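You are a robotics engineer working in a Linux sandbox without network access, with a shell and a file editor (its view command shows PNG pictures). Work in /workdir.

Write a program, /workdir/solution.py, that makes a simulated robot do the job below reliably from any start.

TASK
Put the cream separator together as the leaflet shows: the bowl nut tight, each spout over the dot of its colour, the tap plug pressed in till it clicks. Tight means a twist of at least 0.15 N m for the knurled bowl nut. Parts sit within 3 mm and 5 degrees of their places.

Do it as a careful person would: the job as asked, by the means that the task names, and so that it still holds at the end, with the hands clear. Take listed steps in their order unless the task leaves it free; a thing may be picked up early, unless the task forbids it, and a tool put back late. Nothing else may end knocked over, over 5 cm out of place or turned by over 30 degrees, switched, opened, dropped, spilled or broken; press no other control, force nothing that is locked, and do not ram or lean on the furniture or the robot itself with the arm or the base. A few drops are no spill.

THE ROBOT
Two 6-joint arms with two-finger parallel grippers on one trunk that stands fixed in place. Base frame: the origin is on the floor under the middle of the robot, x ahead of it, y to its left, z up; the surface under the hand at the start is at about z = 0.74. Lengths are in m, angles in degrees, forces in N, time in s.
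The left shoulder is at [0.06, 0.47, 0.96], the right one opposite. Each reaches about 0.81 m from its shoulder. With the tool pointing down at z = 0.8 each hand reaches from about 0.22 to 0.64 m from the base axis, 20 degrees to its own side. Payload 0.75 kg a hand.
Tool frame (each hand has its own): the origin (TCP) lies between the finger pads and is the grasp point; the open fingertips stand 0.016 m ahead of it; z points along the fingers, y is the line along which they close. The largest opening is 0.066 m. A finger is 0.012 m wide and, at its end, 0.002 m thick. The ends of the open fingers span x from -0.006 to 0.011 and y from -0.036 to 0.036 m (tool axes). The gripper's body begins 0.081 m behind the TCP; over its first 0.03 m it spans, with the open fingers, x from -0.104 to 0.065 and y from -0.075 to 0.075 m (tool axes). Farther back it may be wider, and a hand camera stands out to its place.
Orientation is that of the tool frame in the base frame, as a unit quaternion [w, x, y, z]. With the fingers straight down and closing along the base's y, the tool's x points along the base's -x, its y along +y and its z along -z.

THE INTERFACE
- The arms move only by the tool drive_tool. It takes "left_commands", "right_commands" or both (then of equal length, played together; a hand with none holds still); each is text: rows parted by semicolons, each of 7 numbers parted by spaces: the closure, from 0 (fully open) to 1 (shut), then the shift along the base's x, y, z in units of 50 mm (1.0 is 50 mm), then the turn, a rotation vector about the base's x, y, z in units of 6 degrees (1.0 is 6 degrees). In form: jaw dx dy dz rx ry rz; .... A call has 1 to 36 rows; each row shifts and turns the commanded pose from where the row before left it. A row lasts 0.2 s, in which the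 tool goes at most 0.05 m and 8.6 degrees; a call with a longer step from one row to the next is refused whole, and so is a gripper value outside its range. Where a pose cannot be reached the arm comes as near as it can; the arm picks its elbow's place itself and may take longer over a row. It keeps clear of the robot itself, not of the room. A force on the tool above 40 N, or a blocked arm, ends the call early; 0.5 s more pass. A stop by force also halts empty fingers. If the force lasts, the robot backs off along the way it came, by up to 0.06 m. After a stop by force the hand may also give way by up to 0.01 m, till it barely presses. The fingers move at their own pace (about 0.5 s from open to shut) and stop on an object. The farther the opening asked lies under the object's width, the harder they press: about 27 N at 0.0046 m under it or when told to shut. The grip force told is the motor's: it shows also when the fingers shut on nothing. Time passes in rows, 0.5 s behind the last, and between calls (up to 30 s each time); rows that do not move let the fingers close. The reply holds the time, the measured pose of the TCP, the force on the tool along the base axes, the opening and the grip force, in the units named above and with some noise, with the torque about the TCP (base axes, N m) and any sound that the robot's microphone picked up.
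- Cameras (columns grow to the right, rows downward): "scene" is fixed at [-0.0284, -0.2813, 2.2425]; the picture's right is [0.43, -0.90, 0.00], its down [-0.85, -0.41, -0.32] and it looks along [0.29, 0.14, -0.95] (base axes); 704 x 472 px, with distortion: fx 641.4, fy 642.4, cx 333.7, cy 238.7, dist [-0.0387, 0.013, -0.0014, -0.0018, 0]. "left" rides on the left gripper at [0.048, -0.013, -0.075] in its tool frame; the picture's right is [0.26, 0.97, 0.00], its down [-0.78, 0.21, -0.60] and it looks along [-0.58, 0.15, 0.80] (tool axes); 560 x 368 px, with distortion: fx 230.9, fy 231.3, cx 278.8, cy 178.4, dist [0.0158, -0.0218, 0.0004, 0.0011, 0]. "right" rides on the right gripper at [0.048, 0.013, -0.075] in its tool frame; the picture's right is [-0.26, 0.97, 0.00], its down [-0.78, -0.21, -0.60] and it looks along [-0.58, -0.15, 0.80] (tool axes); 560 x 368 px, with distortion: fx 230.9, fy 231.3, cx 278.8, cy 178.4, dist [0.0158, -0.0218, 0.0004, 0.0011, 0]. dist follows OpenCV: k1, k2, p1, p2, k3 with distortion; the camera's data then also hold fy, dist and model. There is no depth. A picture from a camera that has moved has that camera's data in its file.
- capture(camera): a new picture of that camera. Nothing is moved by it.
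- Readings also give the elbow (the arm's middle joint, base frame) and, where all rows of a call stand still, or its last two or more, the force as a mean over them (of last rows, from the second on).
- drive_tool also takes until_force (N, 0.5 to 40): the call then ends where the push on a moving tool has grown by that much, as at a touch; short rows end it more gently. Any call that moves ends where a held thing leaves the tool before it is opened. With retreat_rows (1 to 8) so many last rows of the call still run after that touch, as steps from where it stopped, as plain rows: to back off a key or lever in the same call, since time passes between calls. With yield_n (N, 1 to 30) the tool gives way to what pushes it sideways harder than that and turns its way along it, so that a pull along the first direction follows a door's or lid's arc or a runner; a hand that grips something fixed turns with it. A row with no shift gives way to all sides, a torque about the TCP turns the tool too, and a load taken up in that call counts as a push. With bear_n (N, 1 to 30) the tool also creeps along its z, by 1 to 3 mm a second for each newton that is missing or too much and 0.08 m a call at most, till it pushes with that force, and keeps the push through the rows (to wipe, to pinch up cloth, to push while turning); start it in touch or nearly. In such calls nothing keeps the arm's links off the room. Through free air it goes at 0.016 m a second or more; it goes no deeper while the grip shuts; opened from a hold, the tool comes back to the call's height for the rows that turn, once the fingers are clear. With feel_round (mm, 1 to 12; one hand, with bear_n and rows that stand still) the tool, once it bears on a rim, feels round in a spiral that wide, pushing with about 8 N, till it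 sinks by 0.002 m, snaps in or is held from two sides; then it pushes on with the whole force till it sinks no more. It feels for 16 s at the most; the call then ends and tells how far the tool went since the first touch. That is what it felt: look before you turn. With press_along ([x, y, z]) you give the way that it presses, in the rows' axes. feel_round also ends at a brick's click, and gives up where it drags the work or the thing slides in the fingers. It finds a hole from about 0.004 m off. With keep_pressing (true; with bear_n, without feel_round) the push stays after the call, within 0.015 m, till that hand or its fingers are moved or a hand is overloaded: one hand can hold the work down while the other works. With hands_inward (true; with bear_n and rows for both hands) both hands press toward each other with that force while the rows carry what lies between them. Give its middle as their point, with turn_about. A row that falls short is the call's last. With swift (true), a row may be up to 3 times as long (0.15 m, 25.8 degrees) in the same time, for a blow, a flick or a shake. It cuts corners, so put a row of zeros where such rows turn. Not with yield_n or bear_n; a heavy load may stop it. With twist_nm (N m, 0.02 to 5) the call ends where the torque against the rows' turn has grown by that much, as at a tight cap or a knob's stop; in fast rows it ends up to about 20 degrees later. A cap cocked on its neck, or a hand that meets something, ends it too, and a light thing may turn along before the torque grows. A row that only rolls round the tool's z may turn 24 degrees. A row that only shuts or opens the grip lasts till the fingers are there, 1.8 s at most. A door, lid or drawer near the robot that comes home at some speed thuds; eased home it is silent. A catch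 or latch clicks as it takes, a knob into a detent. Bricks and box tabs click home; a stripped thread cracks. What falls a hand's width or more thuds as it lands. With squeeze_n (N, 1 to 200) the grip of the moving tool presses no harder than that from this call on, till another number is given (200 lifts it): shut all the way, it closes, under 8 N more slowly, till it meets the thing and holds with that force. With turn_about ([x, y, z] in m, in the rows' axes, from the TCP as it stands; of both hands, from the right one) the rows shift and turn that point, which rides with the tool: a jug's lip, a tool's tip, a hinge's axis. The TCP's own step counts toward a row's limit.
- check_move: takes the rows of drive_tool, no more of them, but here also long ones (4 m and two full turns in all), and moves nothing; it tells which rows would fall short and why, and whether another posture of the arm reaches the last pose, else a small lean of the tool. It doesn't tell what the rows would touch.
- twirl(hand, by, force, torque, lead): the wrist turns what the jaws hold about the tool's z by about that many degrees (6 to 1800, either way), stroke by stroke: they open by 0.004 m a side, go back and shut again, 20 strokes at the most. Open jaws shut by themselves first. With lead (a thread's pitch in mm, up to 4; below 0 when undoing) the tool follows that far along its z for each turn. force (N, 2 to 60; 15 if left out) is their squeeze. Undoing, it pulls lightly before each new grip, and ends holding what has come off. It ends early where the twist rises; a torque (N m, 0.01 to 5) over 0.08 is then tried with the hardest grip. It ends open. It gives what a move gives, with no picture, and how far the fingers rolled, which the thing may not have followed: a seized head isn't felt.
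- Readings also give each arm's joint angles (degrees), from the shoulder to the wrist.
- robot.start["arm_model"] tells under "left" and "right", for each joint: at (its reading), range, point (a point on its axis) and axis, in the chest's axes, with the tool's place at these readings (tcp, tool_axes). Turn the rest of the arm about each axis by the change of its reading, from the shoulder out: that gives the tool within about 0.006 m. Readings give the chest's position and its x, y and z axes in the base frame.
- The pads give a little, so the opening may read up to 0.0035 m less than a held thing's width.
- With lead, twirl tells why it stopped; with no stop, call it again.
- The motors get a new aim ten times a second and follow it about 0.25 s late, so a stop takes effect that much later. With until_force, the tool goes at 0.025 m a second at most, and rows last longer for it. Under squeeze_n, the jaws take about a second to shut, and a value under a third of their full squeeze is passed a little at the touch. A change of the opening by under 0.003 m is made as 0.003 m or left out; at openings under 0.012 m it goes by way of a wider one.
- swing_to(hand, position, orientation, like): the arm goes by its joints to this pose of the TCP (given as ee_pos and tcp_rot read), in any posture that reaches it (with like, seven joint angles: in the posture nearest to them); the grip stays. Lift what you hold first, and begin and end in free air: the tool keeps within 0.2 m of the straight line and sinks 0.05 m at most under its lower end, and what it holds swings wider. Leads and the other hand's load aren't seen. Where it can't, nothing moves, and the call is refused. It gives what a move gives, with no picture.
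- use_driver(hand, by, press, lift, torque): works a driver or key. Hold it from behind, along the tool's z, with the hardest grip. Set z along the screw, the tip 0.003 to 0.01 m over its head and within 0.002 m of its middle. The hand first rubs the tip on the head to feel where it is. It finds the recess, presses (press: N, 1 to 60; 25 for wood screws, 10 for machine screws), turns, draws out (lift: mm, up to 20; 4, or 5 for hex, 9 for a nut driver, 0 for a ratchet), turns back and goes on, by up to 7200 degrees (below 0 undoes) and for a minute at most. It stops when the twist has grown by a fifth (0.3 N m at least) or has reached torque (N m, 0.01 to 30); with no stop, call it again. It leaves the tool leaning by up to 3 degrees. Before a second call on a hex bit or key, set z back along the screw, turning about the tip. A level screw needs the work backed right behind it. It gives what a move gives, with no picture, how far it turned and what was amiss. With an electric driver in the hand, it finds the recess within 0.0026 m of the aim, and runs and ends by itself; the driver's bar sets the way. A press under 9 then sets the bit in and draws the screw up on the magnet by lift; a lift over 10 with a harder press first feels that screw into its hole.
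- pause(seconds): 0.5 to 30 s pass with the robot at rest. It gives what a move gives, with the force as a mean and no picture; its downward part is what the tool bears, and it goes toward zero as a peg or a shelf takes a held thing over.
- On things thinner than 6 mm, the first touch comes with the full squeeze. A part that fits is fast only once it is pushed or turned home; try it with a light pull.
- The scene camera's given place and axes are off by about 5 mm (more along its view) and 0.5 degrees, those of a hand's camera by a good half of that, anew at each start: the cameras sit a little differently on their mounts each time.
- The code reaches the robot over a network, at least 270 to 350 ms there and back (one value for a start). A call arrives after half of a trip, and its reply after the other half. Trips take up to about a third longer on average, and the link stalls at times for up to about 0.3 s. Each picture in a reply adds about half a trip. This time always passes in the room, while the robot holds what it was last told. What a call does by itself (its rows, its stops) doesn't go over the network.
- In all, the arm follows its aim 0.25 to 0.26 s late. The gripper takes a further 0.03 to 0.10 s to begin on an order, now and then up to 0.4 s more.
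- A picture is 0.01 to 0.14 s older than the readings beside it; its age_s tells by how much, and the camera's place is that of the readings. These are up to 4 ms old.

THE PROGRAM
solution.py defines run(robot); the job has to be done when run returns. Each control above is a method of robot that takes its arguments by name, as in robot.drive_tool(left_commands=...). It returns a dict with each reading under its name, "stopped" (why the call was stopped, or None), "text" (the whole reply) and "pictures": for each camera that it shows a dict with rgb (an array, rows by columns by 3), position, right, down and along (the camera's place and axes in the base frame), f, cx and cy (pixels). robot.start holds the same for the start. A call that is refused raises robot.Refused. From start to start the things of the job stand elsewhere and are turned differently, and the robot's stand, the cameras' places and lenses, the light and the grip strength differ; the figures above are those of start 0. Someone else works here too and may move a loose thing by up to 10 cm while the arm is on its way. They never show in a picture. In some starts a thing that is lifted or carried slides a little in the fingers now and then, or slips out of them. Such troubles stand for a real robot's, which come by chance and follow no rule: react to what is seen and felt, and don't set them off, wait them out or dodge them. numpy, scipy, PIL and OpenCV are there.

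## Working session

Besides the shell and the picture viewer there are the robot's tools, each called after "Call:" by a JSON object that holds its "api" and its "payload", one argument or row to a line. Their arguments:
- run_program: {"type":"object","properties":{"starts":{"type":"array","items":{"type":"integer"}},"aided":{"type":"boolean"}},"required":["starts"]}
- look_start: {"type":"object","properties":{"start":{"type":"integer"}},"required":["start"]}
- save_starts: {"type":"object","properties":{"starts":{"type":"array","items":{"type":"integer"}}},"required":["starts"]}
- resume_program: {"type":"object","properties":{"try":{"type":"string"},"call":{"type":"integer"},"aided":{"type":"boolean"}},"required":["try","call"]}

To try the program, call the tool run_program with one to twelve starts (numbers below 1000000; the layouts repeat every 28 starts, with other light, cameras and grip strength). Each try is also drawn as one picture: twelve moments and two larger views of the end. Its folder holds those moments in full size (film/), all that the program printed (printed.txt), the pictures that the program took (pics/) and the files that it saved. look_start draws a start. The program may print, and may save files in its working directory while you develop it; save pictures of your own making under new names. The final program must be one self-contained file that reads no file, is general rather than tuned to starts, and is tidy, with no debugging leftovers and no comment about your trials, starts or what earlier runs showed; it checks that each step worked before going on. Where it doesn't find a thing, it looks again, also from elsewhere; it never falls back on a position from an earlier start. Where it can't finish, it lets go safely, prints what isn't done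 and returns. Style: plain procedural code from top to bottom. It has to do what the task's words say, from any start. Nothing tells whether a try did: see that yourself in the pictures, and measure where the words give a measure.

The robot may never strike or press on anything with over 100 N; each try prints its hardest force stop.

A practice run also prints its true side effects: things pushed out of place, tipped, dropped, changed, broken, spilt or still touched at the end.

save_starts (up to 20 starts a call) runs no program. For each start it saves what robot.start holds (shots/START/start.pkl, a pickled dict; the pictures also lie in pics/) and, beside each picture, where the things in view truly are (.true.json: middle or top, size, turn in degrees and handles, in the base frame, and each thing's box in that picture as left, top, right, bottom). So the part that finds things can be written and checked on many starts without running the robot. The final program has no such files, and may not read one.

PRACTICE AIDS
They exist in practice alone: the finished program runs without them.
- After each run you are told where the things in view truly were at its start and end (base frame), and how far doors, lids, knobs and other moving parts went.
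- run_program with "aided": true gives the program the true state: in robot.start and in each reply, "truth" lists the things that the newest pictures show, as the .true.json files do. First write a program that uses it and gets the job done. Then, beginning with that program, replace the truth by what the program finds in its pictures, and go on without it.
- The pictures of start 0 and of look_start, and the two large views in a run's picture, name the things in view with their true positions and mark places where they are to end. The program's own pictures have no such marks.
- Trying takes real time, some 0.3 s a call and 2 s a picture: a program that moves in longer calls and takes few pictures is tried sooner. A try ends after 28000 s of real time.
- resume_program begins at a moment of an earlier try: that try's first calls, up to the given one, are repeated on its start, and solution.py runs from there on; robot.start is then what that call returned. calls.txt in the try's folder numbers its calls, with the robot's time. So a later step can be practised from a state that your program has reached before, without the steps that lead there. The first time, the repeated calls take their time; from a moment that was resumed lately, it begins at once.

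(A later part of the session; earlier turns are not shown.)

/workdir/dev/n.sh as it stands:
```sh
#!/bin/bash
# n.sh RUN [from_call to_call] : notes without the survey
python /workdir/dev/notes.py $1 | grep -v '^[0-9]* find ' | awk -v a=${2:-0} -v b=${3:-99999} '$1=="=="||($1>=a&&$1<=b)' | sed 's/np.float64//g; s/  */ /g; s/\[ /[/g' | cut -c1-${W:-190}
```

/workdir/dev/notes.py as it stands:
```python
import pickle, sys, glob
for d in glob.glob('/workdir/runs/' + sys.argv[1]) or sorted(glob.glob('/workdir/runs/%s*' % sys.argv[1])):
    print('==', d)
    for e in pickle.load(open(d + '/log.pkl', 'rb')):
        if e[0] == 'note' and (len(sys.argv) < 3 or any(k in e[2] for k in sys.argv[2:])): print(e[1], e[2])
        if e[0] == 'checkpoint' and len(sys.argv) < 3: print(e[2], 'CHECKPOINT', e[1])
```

View /workdir/tmp/m.png

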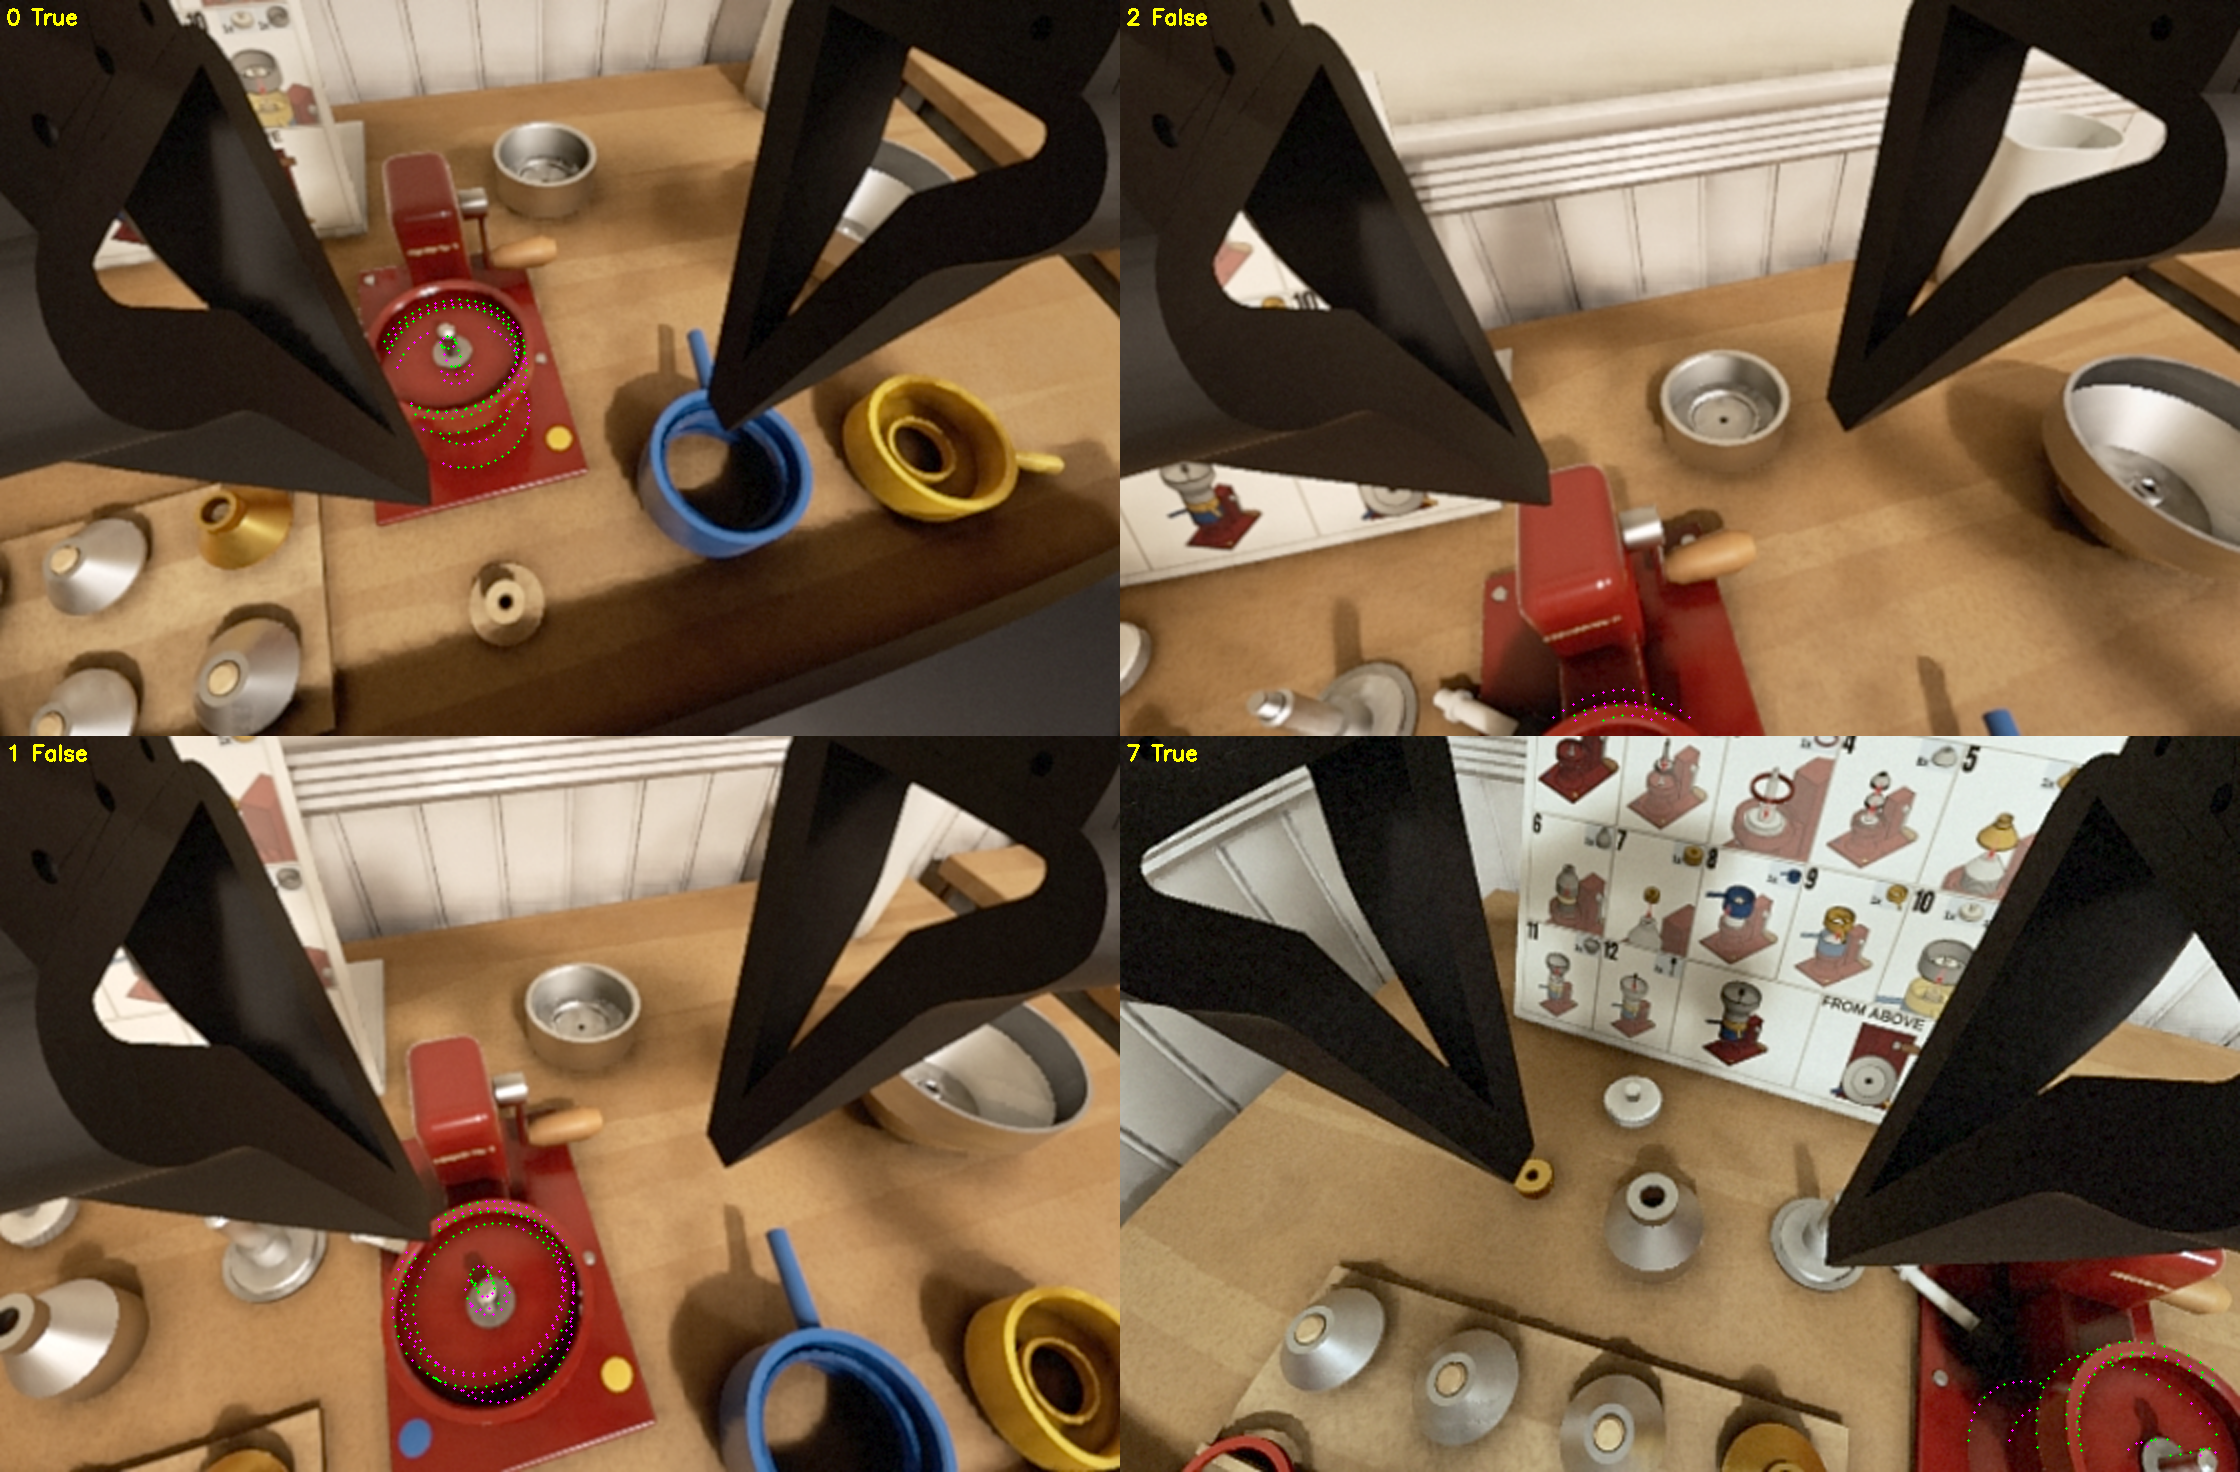

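```bash
cd /workdir && cat src/k_handle* && W=200 dev/n.sh 032_start73 | tail -n 45
```

```text
# ---------------------------------------------------------------- taking and setting down


def adopt(name, parent):
    believe(name, invert(pose_of(parent)) @ pose_of(name), np.zeros(6), parent)


def holds(hand, grip):
    return 0.3 * grip.width < ARMS[hand]['width'] / MM < grip.width + 3


def sight(hand, name):
    """Measures how the part lies in the hand, and what shows of the machine behind it."""
    thing, view = THINGS[name], photograph(hand)
    pad = pad_point(thing['grip'])
    before = thing['T']  #dbg
    demand(holds(hand, thing['grip']), 'it has slipped out')
    loosen(name, np.r_[np.full(3, 0.7 * MM), np.full(3, 1 * DEG)], pad)
    fit = fit_pose(view, name)
    if fit is not None and fit['quality'] > 0.9 * thing['clarity'] and fit['surprise'] < 20:
        fit = accept(view, name, fit, 0.45)
    else:
        fit = hunt(view, name, pad, 0.45, 3, 8 if name == 'plug' else 4)
    demand(fit, 'it does not show in the hand')
    thing['clarity'] = fit['quality']
    fits = [track(view, other) for other in tower()]
    note('sight', name, fit['quality'], 'moved', difference(thing['T'], before) / np.repeat([MM, DEG], 3), [f and round(float(f['quality']), 2) for f in fits], 'w', ARMS[hand]['width'] / MM)  #dbg


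def missing():
    return [name for name in SEATS if name in THINGS and THINGS[name]['lost']]


def contrast_of_ends(view, seen):
    """How much paler the plug's tip shows than its head, from -2 to 2."""
    tone = tint_map(view, 'pale') - tint_map(view, 'black')
    tip, head = (pixel_values(tone, project(view, carry(seen, np.outer(np.arange(start, start + 14), UP) * MM))) for start in (2, 66))
    return tip.mean() - head.mean()


def track_lying_plug(view):
    """Measures the plug as it rests on the table or the plate; it may have rolled or lie the other way round."""
    head, axis, trials = carry(pose_of('plug'), 60 * MM * UP), pose_of('plug')[:3, 2], []
    centres = [(head - 19 * MM * about_z(swing) @ axis, swing) for swing in np.arange(-24, 25, 6) * DEG]
    for centre, swing in centres + [(footprint('plug')[0], np.pi)]:
        T = lying_plug(centre, np.arctan2(axis[1], axis[0]) + swing)
        for _ in range(2):
            believe('plug', T, loose_spread('plug', 4))
            fit = fit_pose(view, 'plug')
            if fit:
                step = STATE['P'] @ predict(view, 'plug')[1].T @ fit['pull']
                T = nudged(T, step[THINGS['plug']['slot']])
                T = lying_plug(carry(T, 41 * MM * UP), np.arctan2(T[1, 2], T[0, 2]))
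        trials.append((fit['quality'] + 0.12 * contrast_of_ends(view, fit['T']) - 0.02 * abs(swing) if fit else 0, T))
    note('plug ways', [round(float(t[0]), 2) for t in trials])  #dbg
    believe('plug', max(trials, key=lambda trial: trial[0])[1], loose_spread('plug', 3))
    return track(view, 'plug', 0.36)


def look_at(hand, name):
    """Measures a part that is about to be gripped, or finds it gone."""
    view = photograph(hand)
    track_neighbours(view, name)
    loosen(name, loose_spread(THINGS[name]['kind'], 2))
    before = pose_of(name)
    fit = track_lying_plug(view) if name == 'plug' and not mounted(name) else track(view, name)
    note('take look', name, fit and fit['quality'], difference(pose_of(name), before) / np.repeat([MM, DEG], 3))  #dbg
    THINGS[name]['lost'] = not fit
    demand(not missing(), 'a part is no longer where it was')
    demand(pose_of(name)[:3, 2] @ before[:3, 2] > 0.8, 'it lies another way')


def draw_out(hand, rise):
    """Lifts what the hand holds a little and moves it sideways, where something overhangs it."""
    balls, parts, best = moving_balls(hand), np.linspace(0, 1, 6)[:, None], (-np.inf, None, None)
    slides = [np.zeros(3)] + [size * way[:3, 0] for size in (0.02, 0.04, 0.06) for way in TURNS[::2]]
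    for lift, slide in itertools.product((14 * MM, 7 * MM), slides):
        T = shifted(tool_pose(hand), lift * UP)
        poses = [shifted(T, shift) for shift in np.r_[parts * slide, slide + parts[1:] * (rise - lift) * UP]]
        if all(within_limits(readings_for(hand, pose)) for pose in poses):
            merit = np.minimum(gaps(poses, balls), 4 * MM).sum() - 0.12 * np.linalg.norm(slide)
            best = max(best, (merit, slide, T), key=lambda choice: choice[0])
    _, slide, T = best
    if np.any(slide):
        note('draw out', slide / MM, (T[2, 3] - tool_pose(hand)[2, 3]) / MM)  #dbg
        glide(hand, T, 0.006)
        settle(hand, T, FINGERTIP, 4 * MM, 2 * MM)
        glide(hand, shifted(T, slide), 0.006)


def take(name, plan):
    """Looks at a part from near by, grips it and lifts it."""
    hand, grip, thing = plan['hand'], plan['grip'], THINGS[name]
    pad, T = pad_point(grip), pose_of(name) @ plan['pick']
    loose = not mounted(name)
    rise = 0.05 if loose else (SEATS[name].clear - SEATS[name].home) * MM
    ARMS[hand]['jaw'] = 1 - grip.opening * MM / OPENING
    make_way(hand, [backed(T, 0.055), T, shifted(T, rise * UP)])
    travel(hand, backed(T, 0.055))
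    look_at(hand, name)
    glide(hand, backed(pose_of(name) @ plan['pick'], 0.025))
    look_at(hand, name)
    T = pose_of(name) @ plan['pick']
    demand(gaps([T], hand_balls(grip.opening * MM), [name])[0] > -3.5 * MM, 'there is no room for the fingers')
    STATE['missed'].append(T)
    settle(hand, backed(T, 0.025), pad, 2.5 * MM, 4 * MM)
    glide(hand, T, 0.008)
    settle(hand, T, pad, 1.3 * MM, 1.3 * MM)
    amiss = carry(T, pad) - carry(tool_pose(hand), pad)  #dbg
    if name == 'plug':
        set_jaw(hand, 0, 6)
        note('soft close', ARMS[hand]['width'] / MM, ARMS[hand]['squeeze'])  #dbg
        demand(ARMS[hand]['width'] < (grip.width + 9) * MM, 'the fingers are held up')
    set_jaw(hand, 0)
    note('closed', amiss / MM, 'after', (carry(T, pad) - carry(tool_pose(hand), pad)) / MM, 'width', ARMS[hand]['width'] / MM, ARMS[hand]['squeeze'])  #dbg
    thing.update(grip=grip, clarity=np.inf, origin=pose_of(name) if loose else thing['origin'])
    adopt(name, hand)
    demand(holds(hand, grip), 'the grip missed it')
    STATE['missed'].pop()
    gripped = carry(plan['pick'], pad)
    place = carry(thing['T'], gripped) * [1, 0, 1]
    if name == 'plug' and ARMS[hand]['width'] < (grip.width + 0.5) * MM:
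        axis = thing['T'][:3, 2]
        square = axis * ([0, 1, 0] if grip.endwise else [1, 0, 1])
        swing = np.cross(axis, square / np.linalg.norm(square))
        thing['T'][:3, :3] = turn(swing / np.sinc(np.arcsin(np.linalg.norm(swing)) / np.pi)) @ thing['T'][:3, :3]
    thing['T'][:3, 3] = place - thing['T'][:3, :3] @ gripped
    if name in DOTS:
        loosen_turn(name, 4 * DEG, pad)
        loosen_turn(name, 3 * DEG, thing['T'][:3, 3])
    if name == 'plug' and loose:
        draw_out(hand, rise)
    glide(hand, shifted(tool_pose(hand), rise * UP), 0.01)


def tool_for(name, goal, place):
    """The tool's pose that brings the held part to a goal, about as planned."""
    in_hand = THINGS[name]['T']
    M = place[:3, :3] @ in_hand[:3, :3]
    yaw = 0 if name in DOTS else np.arctan2(M[1, 0] - M[0, 1], M[0, 0] + M[1, 1])
    return goal @ frame(R=about_z(yaw)) @ invert(in_hand)


def sink(hand, T):
    """Goes down slowly to a pose, making up for any sideways error first."""
    level = shifted(T, (tool_pose(hand)[2, 3] - T[2, 3]) * UP)
    move(hand, line(hand, level)[-1:] + line(hand, T, 0.004, level), free=False)


def way_off(name, T, parent):
    """Where the hand goes when it has let go at a pose: back along its fingers, or from a rim up till it is clear."""
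    rise = max(45, (SEATS[name].clear - SEATS[name].release) * (parent == 'stand')) * MM
    return shifted(T, rise * UP) if THINGS[name]['grip'].radius else backed(T, 0.05)


def let_go(name, parent):
    hand = THINGS[name]['parent']
    adopt(name, parent)
    set_jaw(hand, THINGS[name]['grip'].release * MM)
    glide(hand, way_off(name, tool_pose(hand), parent), 0.01)


def put(name, plan):
    """Brings the held part over the machine and lowers it. Where it meets an edge, it goes up, is aimed afresh and pushed a little harder."""
    hand, grip, seat = plan['hand'], plan['grip'], SEATS[name]
    watcher = other_hand(hand)
    over = lambda height: tool_for(name, seat_of(name, height), plan['place'])
    sight(hand, name)
    make_way(hand, [over(seat.clear + 6)])
    travel(hand, over(seat.clear + 6))
    sight(hand, name)
    busy = [over(height) for height in np.linspace(seat.release, seat.clear, 5)] + [way_off(name, over(seat.release), 'stand')]
    face_seat(watcher, name, busy)
    watch(watcher, name)
    if seat.clear - seat.entry > 25:
        glide(hand, over(seat.clear))
    if name in DOTS:
        glide(hand, over(seat.entry + 12))
        seek_pipe([watcher], name)
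        face_seat(watcher, name, busy)
    spare = 0
    for attempt in range(10):
        firmer = min(attempt, 4)
        first = max(seat.entry - 4 - firmer, seat.release)
        glide(hand, over(seat.entry + 4), 0.008)
        if name == 'plug' and not attempt:
            set_jaw(hand, 0, 4)
            note('soft', ARMS[hand]['width'] / MM, ARMS[hand]['squeeze'])  #dbg
        if attempt % 3 == 0 or name == 'plug':
            sight(hand, name)
        watch(watcher, name)
        for height in np.linspace(first, seat.release, int(np.ceil((first - seat.release) / 12)) + 1):
            sink(hand, over(height + spare))
            note('down to', height - seat.home, difference(pose_of(name), seat_of(name))[:3] / MM, STATE['reply'][hand + '_contact_force'])  #dbg
            if misfit(name)[1] + seat.home > height + 2.5 + firmer / 2:
                break
        demand(holds(hand, grip), 'it has slipped out')
        if name == 'plug':
            sight(hand, name)
        loosen(name, np.r_[np.full(3, 0.4 * MM), np.full(3, 0.7 * DEG)], pad_point(grip))
        watch(watcher, name)
        off, above, tilt, turned = misfit(name)
        if name == 'ring' and above + seat.home < seat.release - 1.5:
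            spare += 0.9  # The inner finger would open against the base.
        elif above + seat.home < seat.release + 2.5 and off < seat.slack and tilt < 3 and abs(turned) < 2 + attempt:
            return
    raise RuntimeError('it does not go in')


def set_down(name, goal, place):
    """Sets the held part down on the table."""
    hand = THINGS[name]['parent']
    over = lambda height: tool_for(name, shifted(goal, height * UP), place)
    make_way(hand, [over(0.05), over(0)])
    travel(hand, over(0.05))
    track_neighbours(photograph(hand))
    glide(hand, over(8 * MM))
    sink(hand, over(0))
    relax(hand)
    let_go(name, None)
    believe(name, goal, loose_spread(THINGS[name]['kind'], 3))


def put_back(name):
    """Takes the held part up and to its place on the table or, if there is no room or no way there, to an empty one."""
    thing = THINGS[name]
    hand, off = thing['parent'], pose_of(name)[:3, 3] - seat_of(name, SEATS[name].clear + 6)[:3, 3]
    if np.hypot(*off[:2]) < 0.03 and off[2] < 0:
        glide(hand, shifted(tool_pose(hand), -off[2] * UP), 0.008)
    places = [way @ invert(thing['T']) for way in (TURNS[:1] if name in DOTS else TURNS)]
    goals = [thing['origin']] + resting_places(name) + [thing['origin']]
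    for number, goal in enumerate(goals, 1):
        costs = visit_costs(hand, [name], [goal @ place for place in places], 0.05, thing['grip'].release * MM)
        over = shifted(goal @ places[costs.argmin()], 0.05 * UP)
        if (costs.min() < np.inf or number == len(goals)) and readings_for(hand, over) is not None:
            make_way(hand, [over])
            if arch(hand, readings_for(hand, over), 300)[1] < 20 * MM:
                note('put back', name, number, costs.min())  #dbg
                return set_down(name, goal, places[costs.argmin()])
    raise RuntimeError('there is no place to set down the ' + name)


def foreseen(name, plan, *arguments):
    """Makes a plan for a part as things will stand when all that goes before it is home."""
    earlier = list(SEATS)[:list(SEATS).index(name)]
    waiting = {other: THINGS[other]['T'] for other in earlier if known(other) and not mounted(other)}
    for other in waiting:
        THINGS[other]['T'] = seat_of(other)
    holds = plan(name, *arguments)
    for other, T in waiting.items():
        THINGS[other]['T'] = T
    return holds


def homing(name):
    """The holds that can bring a part home. The plug takes no makeshift there."""
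    seat, kind = SEATS[name], THINGS[name]['kind']
    able = [hold for hold in all_holds(kind) if kind != 'plug' or hold['grip'] is GRIPS[kind][0]]
    return placing(name, able, seat_of(name, seat.release), (seat.clear - seat.release) * MM)


def free_spots(name):
    """Empty places on the table, first those that both hands reach best."""
    spots = table_grid(0.02).reshape(-1, 3)
    spots = spots[(spots[:, 0] > 0.245) & (np.abs(spots - pose_of('stand')[:3, 3]) < [0.22, 0.4, 1]).all(1)]
    radius = 0.055 if name == 'plug' else 0.125 if name in DOTS else footprint(name)[1] + 0.015
    angles = np.arange(16) * np.pi / 8
    probes = np.concatenate([np.c_[r * np.cos(angles), r * np.sin(angles), np.full(16, z), np.zeros(16)]
                             for r in (0.1 * radius, 0.55 * radius, radius) for z in (0.006, 0.03, 0.06)])
    spots = spots[gaps([frame(spot) for spot in spots], probes, [name]) > 5.5 * MM]
    chosen = []
    for spot in sorted(spots, key=lambda spot: max(np.linalg.norm(spot - shoulder(hand)) for hand in SIDE)):
        if all(np.linalg.norm(spot - other) > 0.055 for other in chosen):
            chosen.append(spot)
    return chosen


def resting_places(name):
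    """Poses in which a part could be left on the table, or on the rack where it came from."""
    goals = [THINGS[name]['origin']] if THINGS[name]['kind'] in RACK_LEVEL and 'origin' in THINGS[name] else []
    for spot, yaw in itertools.product(free_spots(name), np.arange(6) * np.pi / 3 if name == 'plug' or name in DOTS else [0]):
        goals.append(lying_plug(spot, yaw) if name == 'plug' else frame(spot, about_z(yaw)))
    return goals


def plan_relay(name, homeward, limit):
    """A move to a place on the table from which a part goes home more easily, if there is one."""
    picks, best = picking(name, all_holds(THINGS[name]['kind']), pose_of(name)), None
    for goal in resting_places(name) if picks else ():
        onward = foreseen(name, picking, homeward, goal, limit - picks[0]['cost'] / 2 - 0.5)
        moves = onward and placing(name, picks, goal, 0.05, 2 * (limit - onward[0]['cost']))
        if moves:
            best, limit = dict(moves[0], goal=goal), onward[0]['cost'] + moves[0]['cost'] / 2
            best['onward'] = onward[0]['cost'], onward[0]['hand'][0], onward[0]['tilt']  #dbg
    return best


def move_aside(name, plan):
    take(name, plan)
    THINGS[name]['origin'] = plan['goal']
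    sight(plan['hand'], name)
    put_back(name)


def bring_within_reach(name):
    """Moves a part to another place on the table if it is hard to bring home from where it lies."""
    homeward = foreseen(name, homing)
    direct = min((hold['cost'] for hold in foreseen(name, picking, homeward, pose_of(name))), default=np.inf)
    plan = homeward and direct > homeward[0]['cost'] + 3 and plan_relay(name, homeward, direct - 1)
    if plan:
        note('relay', name, plan['hand'], plan['tilt'], GRIPS[THINGS[name]['kind']].index(plan['grip']), plan['cost'], plan['onward'], plan['goal'][:3, 3] / MM)  #dbg
        move_aside(name, plan)


776 search tank right [580. -420. 1000.]
778 search tank right [270. -250. 1000.]
780 search tank right [580. -420. 1000.]
782 search tank left [270. 420. 1000.]
782 TROUBLE fit_part ('tank',) the tank is nowhere to be seen 
786 post left 3 6
788 inspect l chamber 0.73 [None, 0.8, 0.84, 0.82] [0.2 0.1 0.2 0. ]
790 search tank right [490. -420. 1000.]
792 search tank left [380. 100. 1000.]
794 search tank left [380. 420. 1000.]
796 search tank right [270. -420. 1000.]
798 search tank left [580. 420. 1000.]
800 search tank left [270. 250. 1000.]
802 search tank right [580. -420. 1000.]
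804 search tank right [270. -250. 1000.]
806 search tank right [580. -420. 1000.]
808 search tank left [270. 420. 1000.]
808 TROUBLE fit_part ('tank',) the tank is nowhere to be seen 
812 post left 3 6
814 inspect l chamber 0.72 [None, 0.82, 0.86, 0.83] [0.3 0.2 0.2 0. ]
816 search tank right [490. -420. 1000.]
818 search tank left [380. 100. 1000.]
820 search tank left [380. 420. 1000.]
822 search tank right [270. -420. 1000.]
824 search tank left [580. 420. 1000.]
826 search tank left [270. 250. 1000.]
828 search tank right [580. -420. 1000.]
830 search tank right [270. -250. 1000.]
832 search tank right [580. -420. 1000.]
834 search tank left [270. 420. 1000.]
834 TROUBLE fit_part ('tank',) the tank is nowhere to be seen 
838 post left 3 6
840 inspect l chamber 0.73 [None, 0.84, 0.84, 0.8] [0.3 0.2 0.3 0. ]
842 search tank right [490. -420. 1000.]
844 search tank left [380. 100. 1000.]
846 search tank left [380. 420. 1000.]
848 search tank right [270. -420. 1000.]
850 search tank left [580. 420. 1000.]
852 search tank left [270. 250. 1000.]
854 search tank right [580. -420. 1000.]
856 search tank right [270. -250. 1000.]
858 search tank right [580. -420. 1000.]
860 search tank left [270. 420. 1000.]
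860 TROUBLE fit_part ('tank',) the tank is nowhere to be seen 
862 CRASH Traceback (most recent call last):
```

```bash
cd /workdir && cat src/g_room* src/h_plan*; ls runs/032_start73 runs/032_start73/film | head -n 30
```

```text
# ---------------------------------------------------------------- keeping clear

FIELD = 60

# Balls that fill a finger (x, distance from the pad, z, radius) and the rest of the hand (x, y, z, radius), in mm.
FINGER_BALLS = np.array([[1, 1, 14, 1.5], [7, 1.5, 15, 1.5], [-3, 3, 3, 3.5], [8, 4, 3, 4.5], [-9, 7, -12, 6.5], [9, 9, -12, 8.5],
                         [-15, 10, -27, 9], [13, 14, -27, 12], [-21, 15, -43, 14], [17, 18, -43, 16], [-10, 18, -60, 19], [10, 18, -60, 19]]) * MM
HAND_BALLS = np.array([[x, y, -79, 21] for x in (-10, 10) for y in range(-60, 61, 24)] + [[36, 0, -84, 16], [54, -13, -79, 16], [54, 13, -79, 16],
                      [-78, 0, -114, 38], [-42, 0, -118, 26], [0, 0, -115, 38], [0, 0, -155, 38], [0, 0, -200, 45]]) * MM
FOREARM_BALLS = np.array([[0, 0, -behind, 46] for behind in range(0, 281, 40)]) * MM


def fixtures():
    """What stands up round the spindle: the stand's fittings, the leaflet, the jug and the wall."""
    if not known('stand'):
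        return []
    stand = pose_of('stand')
    jug, wall = ((290, 430), (-560, -400), (0, 190)), ((440, 600), (-900, 900), (0, 900))
    return [box(stand, *ranges) for ranges in FITTINGS + [jug, wall]] + STATE['leaflet']


def furniture():
    """The fixtures with the robot's deck, the stand's plate and the rack."""
    plate = [box(pose_of('stand'), *PLATE)] if known('stand') else []
    return fixtures() + plate + STATE['rack'] + [box(frame(), (-300, 190), (-620, 620), (0, 835))]


def distance_field(outline):
    """Distances from a solid of revolution on a 1 mm grid of radius and height."""
    corners = np.rint(np.r_[[[-0.002, outline[0, 1]]], outline, [[-0.002, outline[-1, 1]]]] / MM + [0, FIELD]).astype(np.int32)
    outside = np.ones(corners.max(0)[::-1] + FIELD, np.uint8)
    cv2.fillPoly(outside, [corners], 0)
    return (cv2.distanceTransform(outside, cv2.DIST_L2, 5) - cv2.distanceTransform(1 - outside, cv2.DIST_L2, 5)) * MM


FIELDS = {kind: [distance_field(solid['outline']) for solid in solids] for kind, solids in SHAPES.items()}


def gaps(poses, balls, skip=()):
    """For each pose of a set of balls, the least room between them and anything round about."""
    poses = np.asarray(poses)
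    points = balls[:, :3] @ poses[:, :3, :3].transpose(0, 2, 1) + poses[:, None, :3, 3]
    low, high = points.min((0, 1)), points.max((0, 1))
    room = points[..., 2] - TABLE
    for back, half in furniture():
        beyond = np.abs(carry(back, points)) - half
        room = np.minimum(room, np.linalg.norm(np.maximum(beyond, 0), axis=-1) + np.minimum(beyond.max(-1), 0))
    for name, thing in THINGS.items():
        T = pose_of(name)
        far = np.linalg.norm(T[:3, 3] - np.clip(T[:3, 3], low, high)) > REACH[thing['kind']] + FIELD * MM
        if name in skip or thing['lost'] or thing['parent'] in ARMS or far:
            continue
        for solid, field in zip(SHAPES[thing['kind']], FIELDS[thing['kind']]):
            x, y, z = np.moveaxis(carry(invert(T @ solid['place']), points) / MM, -1, 0)
            rows = np.clip(z + FIELD + 0.5, 0, field.shape[0] - 1).astype(int)
            columns = np.minimum(np.hypot(x, y) + 0.5, field.shape[1] - 1).astype(int)
            distance = field[rows, columns]
            room = np.minimum(room, np.where(distance < (FIELD - 3) * MM, distance, 1))
    return (room - balls[:, 3]).min(1)


def apart(poses, balls, other_poses, other_balls):
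    """The least room between two sets of balls, for each pair of their poses."""
    mine = np.concatenate([carry(T, balls[:, :3]) for T in poses])
    room = [(cdist(mine, carry(T, other_balls[:, :3])) - other_balls[:, 3]).min(1) for T in other_poses]
    return (np.reshape(room, (len(other_poses), len(poses), -1)) - balls[:, 3]).min(2).T


def forearm_pose(hand, q):
    """A frame at the wrist whose z runs along the forearm, away from the elbow."""
    return frame(linkage(hand, q)[2][3], about_z(q[0]) @ about_y(q[1] + q[2]))


def arm_parts(hand, joints):
    return ([tool_pose(hand, q) for q in joints], moving_balls(hand)), ([forearm_pose(hand, q) for q in joints], FOREARM_BALLS)


def arm_room(hand, joints):
    """The least room round the hand, its load and the forearm at each posture."""
    return np.min([gaps(*part) for part in arm_parts(hand, joints)], axis=0)


def arms_apart(hand, joints, other_joints):
    """The least room between one arm at each posture and the other at any of its postures."""
    pairs = itertools.product(arm_parts(hand, joints), arm_parts(other_hand(hand), other_joints))
    return np.min([apart(*mine, *theirs) for mine, theirs in pairs], axis=(0, 2))


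def other_hand(hand):
    return 'left' if hand == 'right' else 'right'


def hand_balls(width):
    fingers = FINGER_BALLS + [0, width / 2, 0, 0]
    return np.r_[fingers, fingers * [1, -1, 1, 1], HAND_BALLS]


def thing_balls(kind, T):
    """Points all over a thing's surface."""
    angles, rings = np.arange(12) * np.pi / 6, []
    for solid in SHAPES[kind]:
        outline = np.r_[solid['outline'][:1] * [0.1, 1], solid['outline']]
        for a, b in zip(outline, outline[1:]):
            for r, z in np.linspace(a, b, int(np.hypot(*(b - a)) / 0.02) + 2)[1:]:
                rings.append(carry(T @ solid['place'], np.c_[r * np.cos(angles), r * np.sin(angles), np.full(12, z)]))
    return np.pad(np.concatenate(rings), ((0, 0), (0, 1)))


def held_by(hand):
    return next((name for name, thing in THINGS.items() if thing['parent'] == hand), None)


def moving_balls(hand):
    """The hand with what it holds."""
    name, balls = held_by(hand), hand_balls(max(ARMS[hand]['width'], OPENING * (1 - ARMS[hand]['jaw'])))
    return balls if name is None else np.r_[balls, thing_balls(THINGS[name]['kind'], THINGS[name]['T'])]


def note_rack():
    """The board, pegs and bars that the discs and the ring lie on stay obstacles when those are gone."""
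    names = [name for name in DISCS + ['top disc', 'ring'] if not THINGS[name]['lost']]
    places = np.array([pose_of(name)[:3, 3] * [1, 1, 0] + TABLE * UP for name in names])
    steps = (places[:, None] - places)[..., :2].reshape(-1, 2) @ [1, 1j]
    yaw = np.angle((steps[np.abs(np.abs(steps) - 0.09) < 0.015] ** 4).sum()) / 4
    STATE['rack'] = []
    for name, place in zip(names, places):
        place = frame(place, about_z(yaw))
        uprights = [((-20, -14), (-38, 38), (0, 18)), ((14, 20), (-38, 38), (0, 18))] if name == 'ring' else [((-8, 8), (-8, 8), (0, 46))]
        STATE['rack'] += [box(place, *ranges) for ranges in uprights + [((-46, 46), (-46, 46), (0, 8))]]


# ---------------------------------------------------------------- going places

def within_limits(q):
    return q is not None and (q > JOINT_LOW).all() and (q < JOINT_HIGH).all()


def eased(count):
    """Parts of a way for so many rows, with a soft start and a softer end."""
    speeds = np.minimum(np.minimum(np.arange(1, count + 1) / 2, np.arange(count, 0, -1) / 3), 1)
    return np.cumsum(speeds) / speeds.sum()


def line(hand, T, pace=0.012, start=None):
    """Joint readings along the straight way to a pose, as far as it can be reached."""
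    start = tool_pose(hand) if start is None else start
    step = difference(T, start)
    length = max(np.linalg.norm(step[:3]), 0.2 * np.linalg.norm(step[3:]))
    path = []
    for part in eased(int(length / pace) + (3 if length > pace else 1)):
        q = readings_for(hand, nudged(start, part * step))
        if q is None or q[2] < JOINT_LOW[2] - 6 * DEG or np.abs(q - (path or [ARMS[hand]['q']])[-1]).max() > 40 * DEG:
            break
        path.append(q)
    return path


def move(hand, path, **options):
    demand(path, 'the arm cannot reach there')
    reply = follow(hand, path, **options)
    demand(not reply['stopped'], reply['stopped'])


def glide(hand, T, pace=0.012):
    move(hand, line(hand, T, pace))


def settle(hand, T, point, sideways, upward):
    """Corrects the hand till a point of it is that near its place, or as low as what lies under it allows."""
    for attempt in range(7):
        if ARMS[hand]['borne'] > 16:
            relax(hand)
            T = shifted(T, (tool_pose(hand)[2, 3] + 0.5 * MM - T[2, 3]) * UP)
        amiss = carry(T, point) - carry(tool_pose(hand), point)
        level = abs(amiss[2]) < upward * (1 + attempt / 6)
        if attempt == 6 or level and np.linalg.norm(amiss[:2]) < sideways * (1 + attempt / 6):
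            return
        glide(hand, shifted(T, -amiss[2] * UP) if level else T)


def bent_way(hand, end, bends):
    """The joints' way to a posture, bent near its start and near its end, and how much room it lacks at worst."""
    start, t = ARMS[hand]['q'], np.linspace(0, 1, 41)[:, None]
    path = start + (end - start) * t * t * (3 - 2 * t) + 3 * t * (1 - t) * ((1 - t) * bends[0] + t * bends[1])
    if (path < np.min([JOINT_LOW, start, end], 0) - DEG).any() or (path > np.max([JOINT_HIGH, start, end], 0) + DEG).any():
        return path, np.inf, bends
    gone = distances_along(hand, path)
    room = np.minimum(arm_room(hand, path), arms_apart(hand, path, [ARMS[other_hand(hand)]['q']]))
    wanted = np.minimum(np.minimum(room[0] + 0.25 * gone, room[-1] + 0.25 * (gone[-1] - gone)) - 4 * MM, 25 * MM)
    return path, (wanted - room).max(), bends


def arch(hand, end, trials=0):
    """A way to a posture that arches as high as the things on it call for; where that fails, other bends are tried."""
    best, chance = (None, np.inf, None), np.random.default_rng(0)
    for lift in np.array([0, 5, 10, 16, 24, 34, 46, 60]) * DEG:
        if best[1] > 0:
            best = min(best, bent_way(hand, end, np.array([[0, -lift, 0, 0, 0, 0]] * 2)), key=lambda way: way[1])
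    for _ in range(trials):
        if best[1] > 3 * MM:
            bends = 0.9 * best[2] + chance.normal(size=(2, 6)) * chance.uniform(2, 12) * DEG
            best = min(best, bent_way(hand, end, bends), key=lambda way: way[1])
    return best[:2]


def distances_along(hand, path):
    places = np.array([forward(hand, q)[:3, 3] for q in path])
    return np.r_[0, np.cumsum(np.linalg.norm(np.diff(places, axis=0), axis=1))]


def travel(hand, T):
    """Goes to a pose by the joints."""
    end = readings_for(hand, T)
    demand(end is not None, 'the arm cannot reach there')
    path, lacking = arch(hand, end, 300)
    record('travel', hand, lacking, 0)  #dbg
    demand(lacking < 20 * MM, 'there is no clear way')
    steps = np.maximum(np.diff(distances_along(hand, path)) / 0.03, np.abs(np.diff(path, axis=0)).max(1) / (5 * DEG))
    effort = np.r_[0, np.cumsum(steps + 1e-6)]
    parts = eased(int(effort[-1]) + 3) * effort[-1]
    move(hand, list(np.array([np.interp(parts, effort, joint) for joint in path.T]).T))


def set_jaw(hand, width, squeeze=200):
    arm = ARMS[hand]
    arm['jaw'] = float(np.clip(1 - width / OPENING, 0, 1))
    return send(hand, [arm['aim']] * 2, squeeze_n=squeeze)


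def relax(hand):
    """Takes the motors' aims back to where the joints are, so that the hand no longer presses."""
    arm = ARMS[hand]
    arm['way'] = np.zeros(6)
    return send(hand, [arm['q'] + lead(hand, arm['q'], arm['way'])] * 2)


def press(hand, q, point, force, shift):
    """From the posture q, pushes down on a point with so many newtons and moves it sideways by a shift."""
    arm, J = ARMS[hand], jacobian(hand, q, point)
    torques = J[:3].T @ (-force * UP)
    arm['way'] = np.sign(torques) * (np.abs(torques) > 0.03 * force)
    aim = q + torques / STIFFNESS + np.linalg.solve(J, np.r_[shift, 0, 0, 0]) + lead(hand, q, arm['way'])
    return send(hand, [(arm['aim'] + aim) / 2, aim, aim])


def lift_off(hand):
    """Ends a push and raises the hand briskly by the shoulder alone, so that it drags nothing sideways."""
    arm = ARMS[hand]
    arm['way'] = np.array([0, -1.0, 0, 0, 0, 0])
    raised = arm['q'] + 3 * DEG * arm['way']
    return send(hand, [arm['q'] + lead(hand, arm['q'], np.zeros(6))] + [raised + lead(hand, raised, arm['way'])] * 2)


def park(hand):
    home = frame([0.36, 0.45 * SIDE[hand], 1.03], leaning(0, 10 * DEG))
    if np.linalg.norm(tool_pose(hand)[:3, 3] - home[:3, 3]) > 0.08:
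        travel(hand, home)


def make_way(hand, poses):
    """Takes the other arm back if it stands near these poses or the way to the first of them."""
    joints = [q for q in (readings_for(hand, T) for T in poses) if q is not None]
    other = other_hand(hand)
    if joints and arms_apart(hand, joints + list(arch(hand, joints[0])[0][10:]), [ARMS[other]['q']]).min() < 0.022:
        park(other)


# ---------------------------------------------------------------- choosing grips

# Where a part is held (radius, height) and how far along the pads; the opening to come with, to hold and to let go, in mm;
# how far the fingers may lean from the part's axis, in degrees; and whether they pinch it by its end faces.
# A part's later grips are makeshifts.
Grip = collections.namedtuple('Grip', 'radius height along opening width release tilts endwise', defaults=[range(0, 66, 5), False])
DISC_GRIPS = [Grip(0, 1.5, 10, 66, 59, 66), Grip(0, 1.5, 14.5, 66, 59, 66, range(0, 26, 5))]
GRIPS = {'base': [Grip(0, 52, 4, 46, 15.6, 30)], 'ring': [Grip(32.4, height, 11.5, 17, 5.3, 12.8) for height in (6.5, 9)],
         'disc': DISC_GRIPS, 'top disc': DISC_GRIPS, 'hood': [Grip(0, 62, 10, 58, 32.4, 46)], 'nut': [Grip(0, 8, 11, 52, 28.4, 42)],
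         'blue spout': [Grip(48.9, 54, 11, 26, 6.2, 28)], 'yellow spout': [Grip(48.9, 41, -2.5, 26, 6.2, 28)],
         'chamber': [Grip(48.9, 45, -2.5, 26, 6.2, 28)], 'float': [Grip(0, 21, 10, 34, 13.8, 26, range(0, 41, 5)), Grip(0, 21, 10, 34, 13.8, 26, (45, 50, 55))],
         'tank': [Grip(78.1, 77, -4.5, 24, 3.8, 26)],
         'plug': [Grip(0, 73, 9, 40, 23.4, 37, range(30, 151, 10)), Grip(0, 43, 12, 36, 10.1, 24, range(20, 151, 10)),
                  Grip(0, 16, 13, 36, 15.2, 27, range(20, 151, 10)), Grip(0, 73, 12.5, 35, 23.4, 35, range(20, 151, 10)),
                  Grip(0, 73, 19.5, 36, 18.3, 30, (76, 82, 88), True)]}
PAD_X = 3.3 * MM
TURNS = [frame(R=about_z(angle)) for angle in np.arange(0, 360, 15) * DEG]


def pad_point(grip):
    return np.array([PAD_X, 0, grip.along * MM])


def grip_pose(grip, tilt, side=1):
    """The tool's pose in a part's frame."""
    R = leaning(0, tilt * DEG) @ about_z(grip.endwise * np.pi / 2)
    return frame(np.array([0, side * grip.radius, grip.height]) * MM - R @ pad_point(grip), R)


def backed(T, distance):
    return shifted(T, -distance * T[:3, 2])


def posture_cost(q):
    if not within_limits(q):
        return np.inf
    stretch = (0.29 / np.sin((q[2] - ELBOW_BEND) / 2)) ** 2
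    q = q / DEG
    return stretch + (max(35 - q[4], 0) / 20) ** 2 + (q[3] / 130) ** 4 + (q[5] / 150) ** 4 + (q[4] / 125) ** 8


def visit_costs(hand, skip, poses, rise, width):
    """How awkward it is to come to each pose along the fingers and to go up from it."""
    costs, stops, forearms = np.zeros(len(poses)), [], []
    for index, T in enumerate(poses):
        joints = []
        for stop in (T, backed(T, 0.05), shifted(T, rise * UP)):
            if costs[index] < np.inf:
                joints.append(readings_for(hand, stop) if T[2, 2] < 0.2 else None)
                costs[index] = max(costs[index], posture_cost(joints[-1]))
        if costs[index] < np.inf:
            stops += [T, backed(T, 0.02), backed(T, 0.05), shifted(T, rise / 2 * UP), shifted(T, rise * UP)]
            forearms.append(forearm_pose(hand, joints[0]))
    if stops:
        room = gaps(stops, hand_balls(width), skip).reshape(len(forearms), -1).min(1)
        room = np.minimum(room, gaps(forearms, FOREARM_BALLS, skip) - 10 * MM)
        costs[costs < np.inf] += np.where(room > -2 * MM, 2 * np.exp(-np.maximum(room, -0.01) / (4 * MM)), np.inf)
    return costs


def all_holds(kind):
    """Every way of holding a part, each with the tool's poses all round the part's axis."""
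    holds = []
    for (rank, grip), hand in itertools.product(enumerate(GRIPS[kind]), SIDE):
        for tilt, sign, side in itertools.product(grip.tilts, (1, -1), (1, -1) if grip.radius else (1,)):
            extra = 0.5 * rank if kind == 'plug' else 1.5 * rank + ((sign * tilt - 25) / 35) ** 2
            holds.append({'hand': hand, 'grip': grip, 'poses': [way @ grip_pose(grip, sign * tilt, side) for way in TURNS],
                          'costs': np.full(len(TURNS), extra), 'cost': extra})
            holds[-1]['tilt'] = sign * tilt  #dbg
    return holds


def with_costs(name, hold, role, poses, costs):
    """Adds a visit to a hold. A round part can be picked and placed from different sides, a spout cannot."""
    if name not in DOTS:
        return dict(hold, cost=hold['cost'] + costs.min(), **{role: poses[costs.argmin()]})
    costs = hold['costs'] + costs
    return dict(hold, costs=costs, cost=costs.min(), pick=poses[costs.argmin()], place=poses[costs.argmin()])


def picking(name, holds, start, limit=np.inf):
    """Those holds that can take a part from a pose, the best first. Grips that have missed are shunned.

    The plug may be gripped askew, unless it is bound for the tap.
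    """
    able = []
    for hold in (hold for hold in holds if hold['cost'] < limit):
        grip, slender = hold['grip'], name == 'plug' and hold['grip'].height < 60
        skews = np.array([0] if name != 'plug' or 'place' in hold else [0, -20, 20, -40, 40, -55, 55] if slender else [0, -15, 15])
        swings = [frame(grip.height * MM * UP, turn(skew * DEG * start[2, :3])) @ frame(-grip.height * MM * UP) for skew in skews]
        poses = np.array([swing @ T for swing in swings for T in hold['poses']])
        costs = visit_costs(hold['hand'], [] if slender else [name], start @ poses, 0.005 if name == 'plug' else 0.05, grip.opening * MM)
        costs += np.repeat(skews / (35 if slender else 18), len(TURNS)) ** 2
        for T in STATE['missed']:
            costs += 2 * np.exp(-4 * np.square((start @ poses - T) * [1, 1, 1, 30]).sum((1, 2)))
        if name == 'plug' and costs.min() < np.inf:
            room = gaps(start @ poses, np.r_[hand_balls(grip.width * MM), hand_balls((grip.width + grip.opening) / 2 * MM)], [name])
            costs += np.where(room > -2 * MM, 0.5 * np.exp(-np.maximum(room, -0.01) / (2 * MM)), np.inf)
        able.append(with_costs(name, hold, 'pick', poses, costs))
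    return sorted((hold for hold in able if hold['cost'] < limit), key=lambda hold: hold['cost'])


def placing(name, holds, goal, rise, limit=np.inf):
    """Those holds that can bring a part down to a goal from so high, the best first."""
    able = [with_costs(name, hold, 'place', hold['poses'],
                       visit_costs(hold['hand'], [name], [goal @ T for T in hold['poses']], rise, hold['grip'].release * MM))
            for hold in holds if hold['cost'] < limit]
    return sorted((hold for hold in able if hold['cost'] < limit), key=lambda hold: hold['cost'])


runs/032_start73:
calls.txt
film
film.png
log.pkl
pics
printed.txt
solution.py

runs/032_start73/film:
00_0s.png
01_38s.png
02_121s.png
03_197s.png
04_334s.png
05_476s.png
06_735s.png
07_1014s.png
08_1263s.png
09_1488s.png
10_1837s.png
11_2072s.png
```

```bash
cd /workdir && W=210 dev/n.sh 032_start73 690 765 | head -n 60; cat dev/showc.py | head -n 20
```

```text
== /workdir/runs/032_start73
690 search tank left [380. 420. 1000.]
692 search tank right [270. -420. 1000.]
694 search tank left [580. 420. 1000.]
696 search tank left [270. 250. 1000.]
698 search tank right [580. -420. 1000.]
700 search tank right [270. -250. 1000.]
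702 search tank right [580. -420. 1000.]
704 search tank left [270. 420. 1000.]
704 TROUBLE fit_part ('tank',) the tank is nowhere to be seen 
708 post left 3 6
710 inspect l chamber 0.73 [None, 0.83, 0.82, 0.78] [0.5 0.3 0.2 0. ]
712 search tank right [490. -420. 1000.]
714 search tank left [380. 100. 1000.]
716 search tank left [380. 420. 1000.]
718 search tank right [270. -420. 1000.]
720 search tank left [580. 420. 1000.]
722 search tank left [270. 250. 1000.]
724 search tank right [580. -420. 1000.]
726 search tank right [270. -250. 1000.]
728 search tank right [580. -420. 1000.]
730 search tank left [270. 420. 1000.]
730 TROUBLE fit_part ('tank',) the tank is nowhere to be seen 
734 post left 3 6
736 inspect l chamber 0.76 [None, 0.82, 0.84, 0.79] [0.3 0.2 0.2 0. ]
738 search tank right [490. -420. 1000.]
740 search tank left [380. 100. 1000.]
742 search tank left [380. 420. 1000.]
744 search tank right [270. -420. 1000.]
746 search tank left [580. 420. 1000.]
748 search tank left [270. 250. 1000.]
750 search tank right [580. -420. 1000.]
752 search tank right [270. -250. 1000.]
754 search tank right [580. -420. 1000.]
756 search tank left [270. 420. 1000.]
756 TROUBLE fit_part ('tank',) the tank is nowhere to be seen 
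760 post left 3 6
762 inspect l chamber 0.73 [None, 0.86, 0.86, 0.84] [0.2 0.2 0.2 0. ]
764 search tank right [490. -420. 1000.]
# showc.py RUN call,call,... [cols scale raw]  pictures by call number
exec(open('/workdir/dev/lib.py').read())
L=load_log(sys.argv[1]+'*'); idx=[i for i,e in enumerate(L) if e[0]=='picture']
if ':' in sys.argv[2]: a,b=map(int,sys.argv[2].split(':')); calls=range(a,b+1)
else: calls=[int(a) for a in sys.argv[2].split(',')]
cols=int(sys.argv[3]) if len(sys.argv)>3 else 3; scale=float(sys.argv[4]) if len(sys.argv)>4 else 1
ims=[]
for k,i in enumerate(idx):
    e=L[i]
    if e[5] in calls:
        fits=[f[2] for f in L[i+1:(idx+[len(L)])[k+1]] if f[0]=='fit' and f[2]][:14]
        ims.append(draw({'rgb':e[2]['rgb']},[] if 'raw' in sys.argv else fits,scale,0.6,f'c{e[5]} {e[1][0]}'))
mont(ims,cols,'/workdir/tmp/m.png')
```

```bash
cd /workdir && W=230 dev/n.sh 032_start73 630 690 | head -n 60
```

```text
== /workdir/runs/032_start73
631 take look float 0.83 [-0.6 0.2 0.2 -0.1 0.3 -0. ]
633 take look float 0.86 [-0.4 0.3 0.2 0.1 0.4 -0. ]
635 closed [-0.1 -0.5 1.2] after [-0.8 -0.2 0.9] width 12.80 30.40
637 sight float 0.88 moved [-0.1 -0.1 -0.2 0.1 -0.4 -0.3] [None, None, None, None] w 12.80
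637 put back float 1 0.68
644 plan float right 20 0.87
647 take look float 0.77 [-0.7 -4.1 0.2 0.3 0.1 0. ]
649 take look float 0.80 [-0. -0.6 0.2 -0.2 0.1 0. ]
651 closed [-0.1 0.1 0.2] after [0.2 -0.7 0.3] width 12.80 30.10
653 sight float 0.87 moved [0.5 0.2 -0.4 -0.5 1. -1.3] [None, None, None, None] w 12.80
655 sight float 0.91 moved [-0. -0.1 0.3 0.1 -0.3 -0. ] [None, None, None, 0.82] w 12.80
655 post left 0 5
657 watch l float 0.73 [None, None, 0.86, 0.67] [3.7 53.5 0.6 0. ] [3.8 53.6 1. 0. ]
660 sight float 0.89 moved [-0. 0. 0.2 -0.3 0.1 0.3] [None, None, None, 0.79] w 12.80
661 watch l float 0.74 [None, None, 0.86, 0.7] [0.4 9.5 0.4 0. ] [0.4 9.6 0.5 0. ]
662 down to 3.00 [0.6 -0. 3.6] [1.4, 0.4, 5.2]
663 watch l float 0.73 [None, None, 0.86, 0.72] [0.6 3.6 0.1 0. ] [0.5 3.3 0.4 0. ]
666 inspect l float 0.78 [None, None, 0.88, 0.7] [0.8 0.8 3.5 0. ]
666 DONE fit the float [('float cham', [0.454, -0.151], [0.913, 0.959], -36.0, 0), ('milk float', [0.454, -0.151], [0.924, 0.95], -92.0, 0)]
666 CHECKPOINT 18 fit the float
666 plan tank right 25 0.48
668 take look tank 0.91 [-0.1 1.2 0. -0. 0.1 -0. ]
670 take look tank 0.87 [0. 0.1 0. 0. -0. -0. ]
672 closed [-0.2 -0. -0.8] after [-0.9 0.5 -0. ] width 2.50 29.50
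674 sight tank 0.85 moved [3.6 14.7 31.9 -12.5 0.5 -3.7] [None, None, None, None, None] w 2.30
676 TROUBLE fit_part ('tank',) stopped in row 17 (right hand): the held thing left the tool; the commanded pose is now the measured one 
682 post left 3 6
684 inspect l chamber 0.75 [None, 0.84, 0.67, 0.72] [0.6 0.3 0.1 0. ]
686 search tank right [490. -420. 1000.]
688 search tank left [380. 100. 1000.]
690 search tank left [380. 420. 1000.]
```

```bash
cd /workdir && OMP_NUM_THREADS=1 python3 dev/showc.py 032_start73 670,674,677,678,684,686,692,700 3 1.2 raw | head; sed -n 672,680p runs/032_start73/calls.txt | cut -c1-260
```

```text
672 1604.7 s drive_tool
673 1607.5 s drive_tool
674 1607.8 s capture
675 1616.4 s drive_tool
676 1621.2 s drive_tool
677 1621.4 s capture
678 1621.9 s capture
679 1623.2 s drive_tool
680 1624.4 s drive_tool
```

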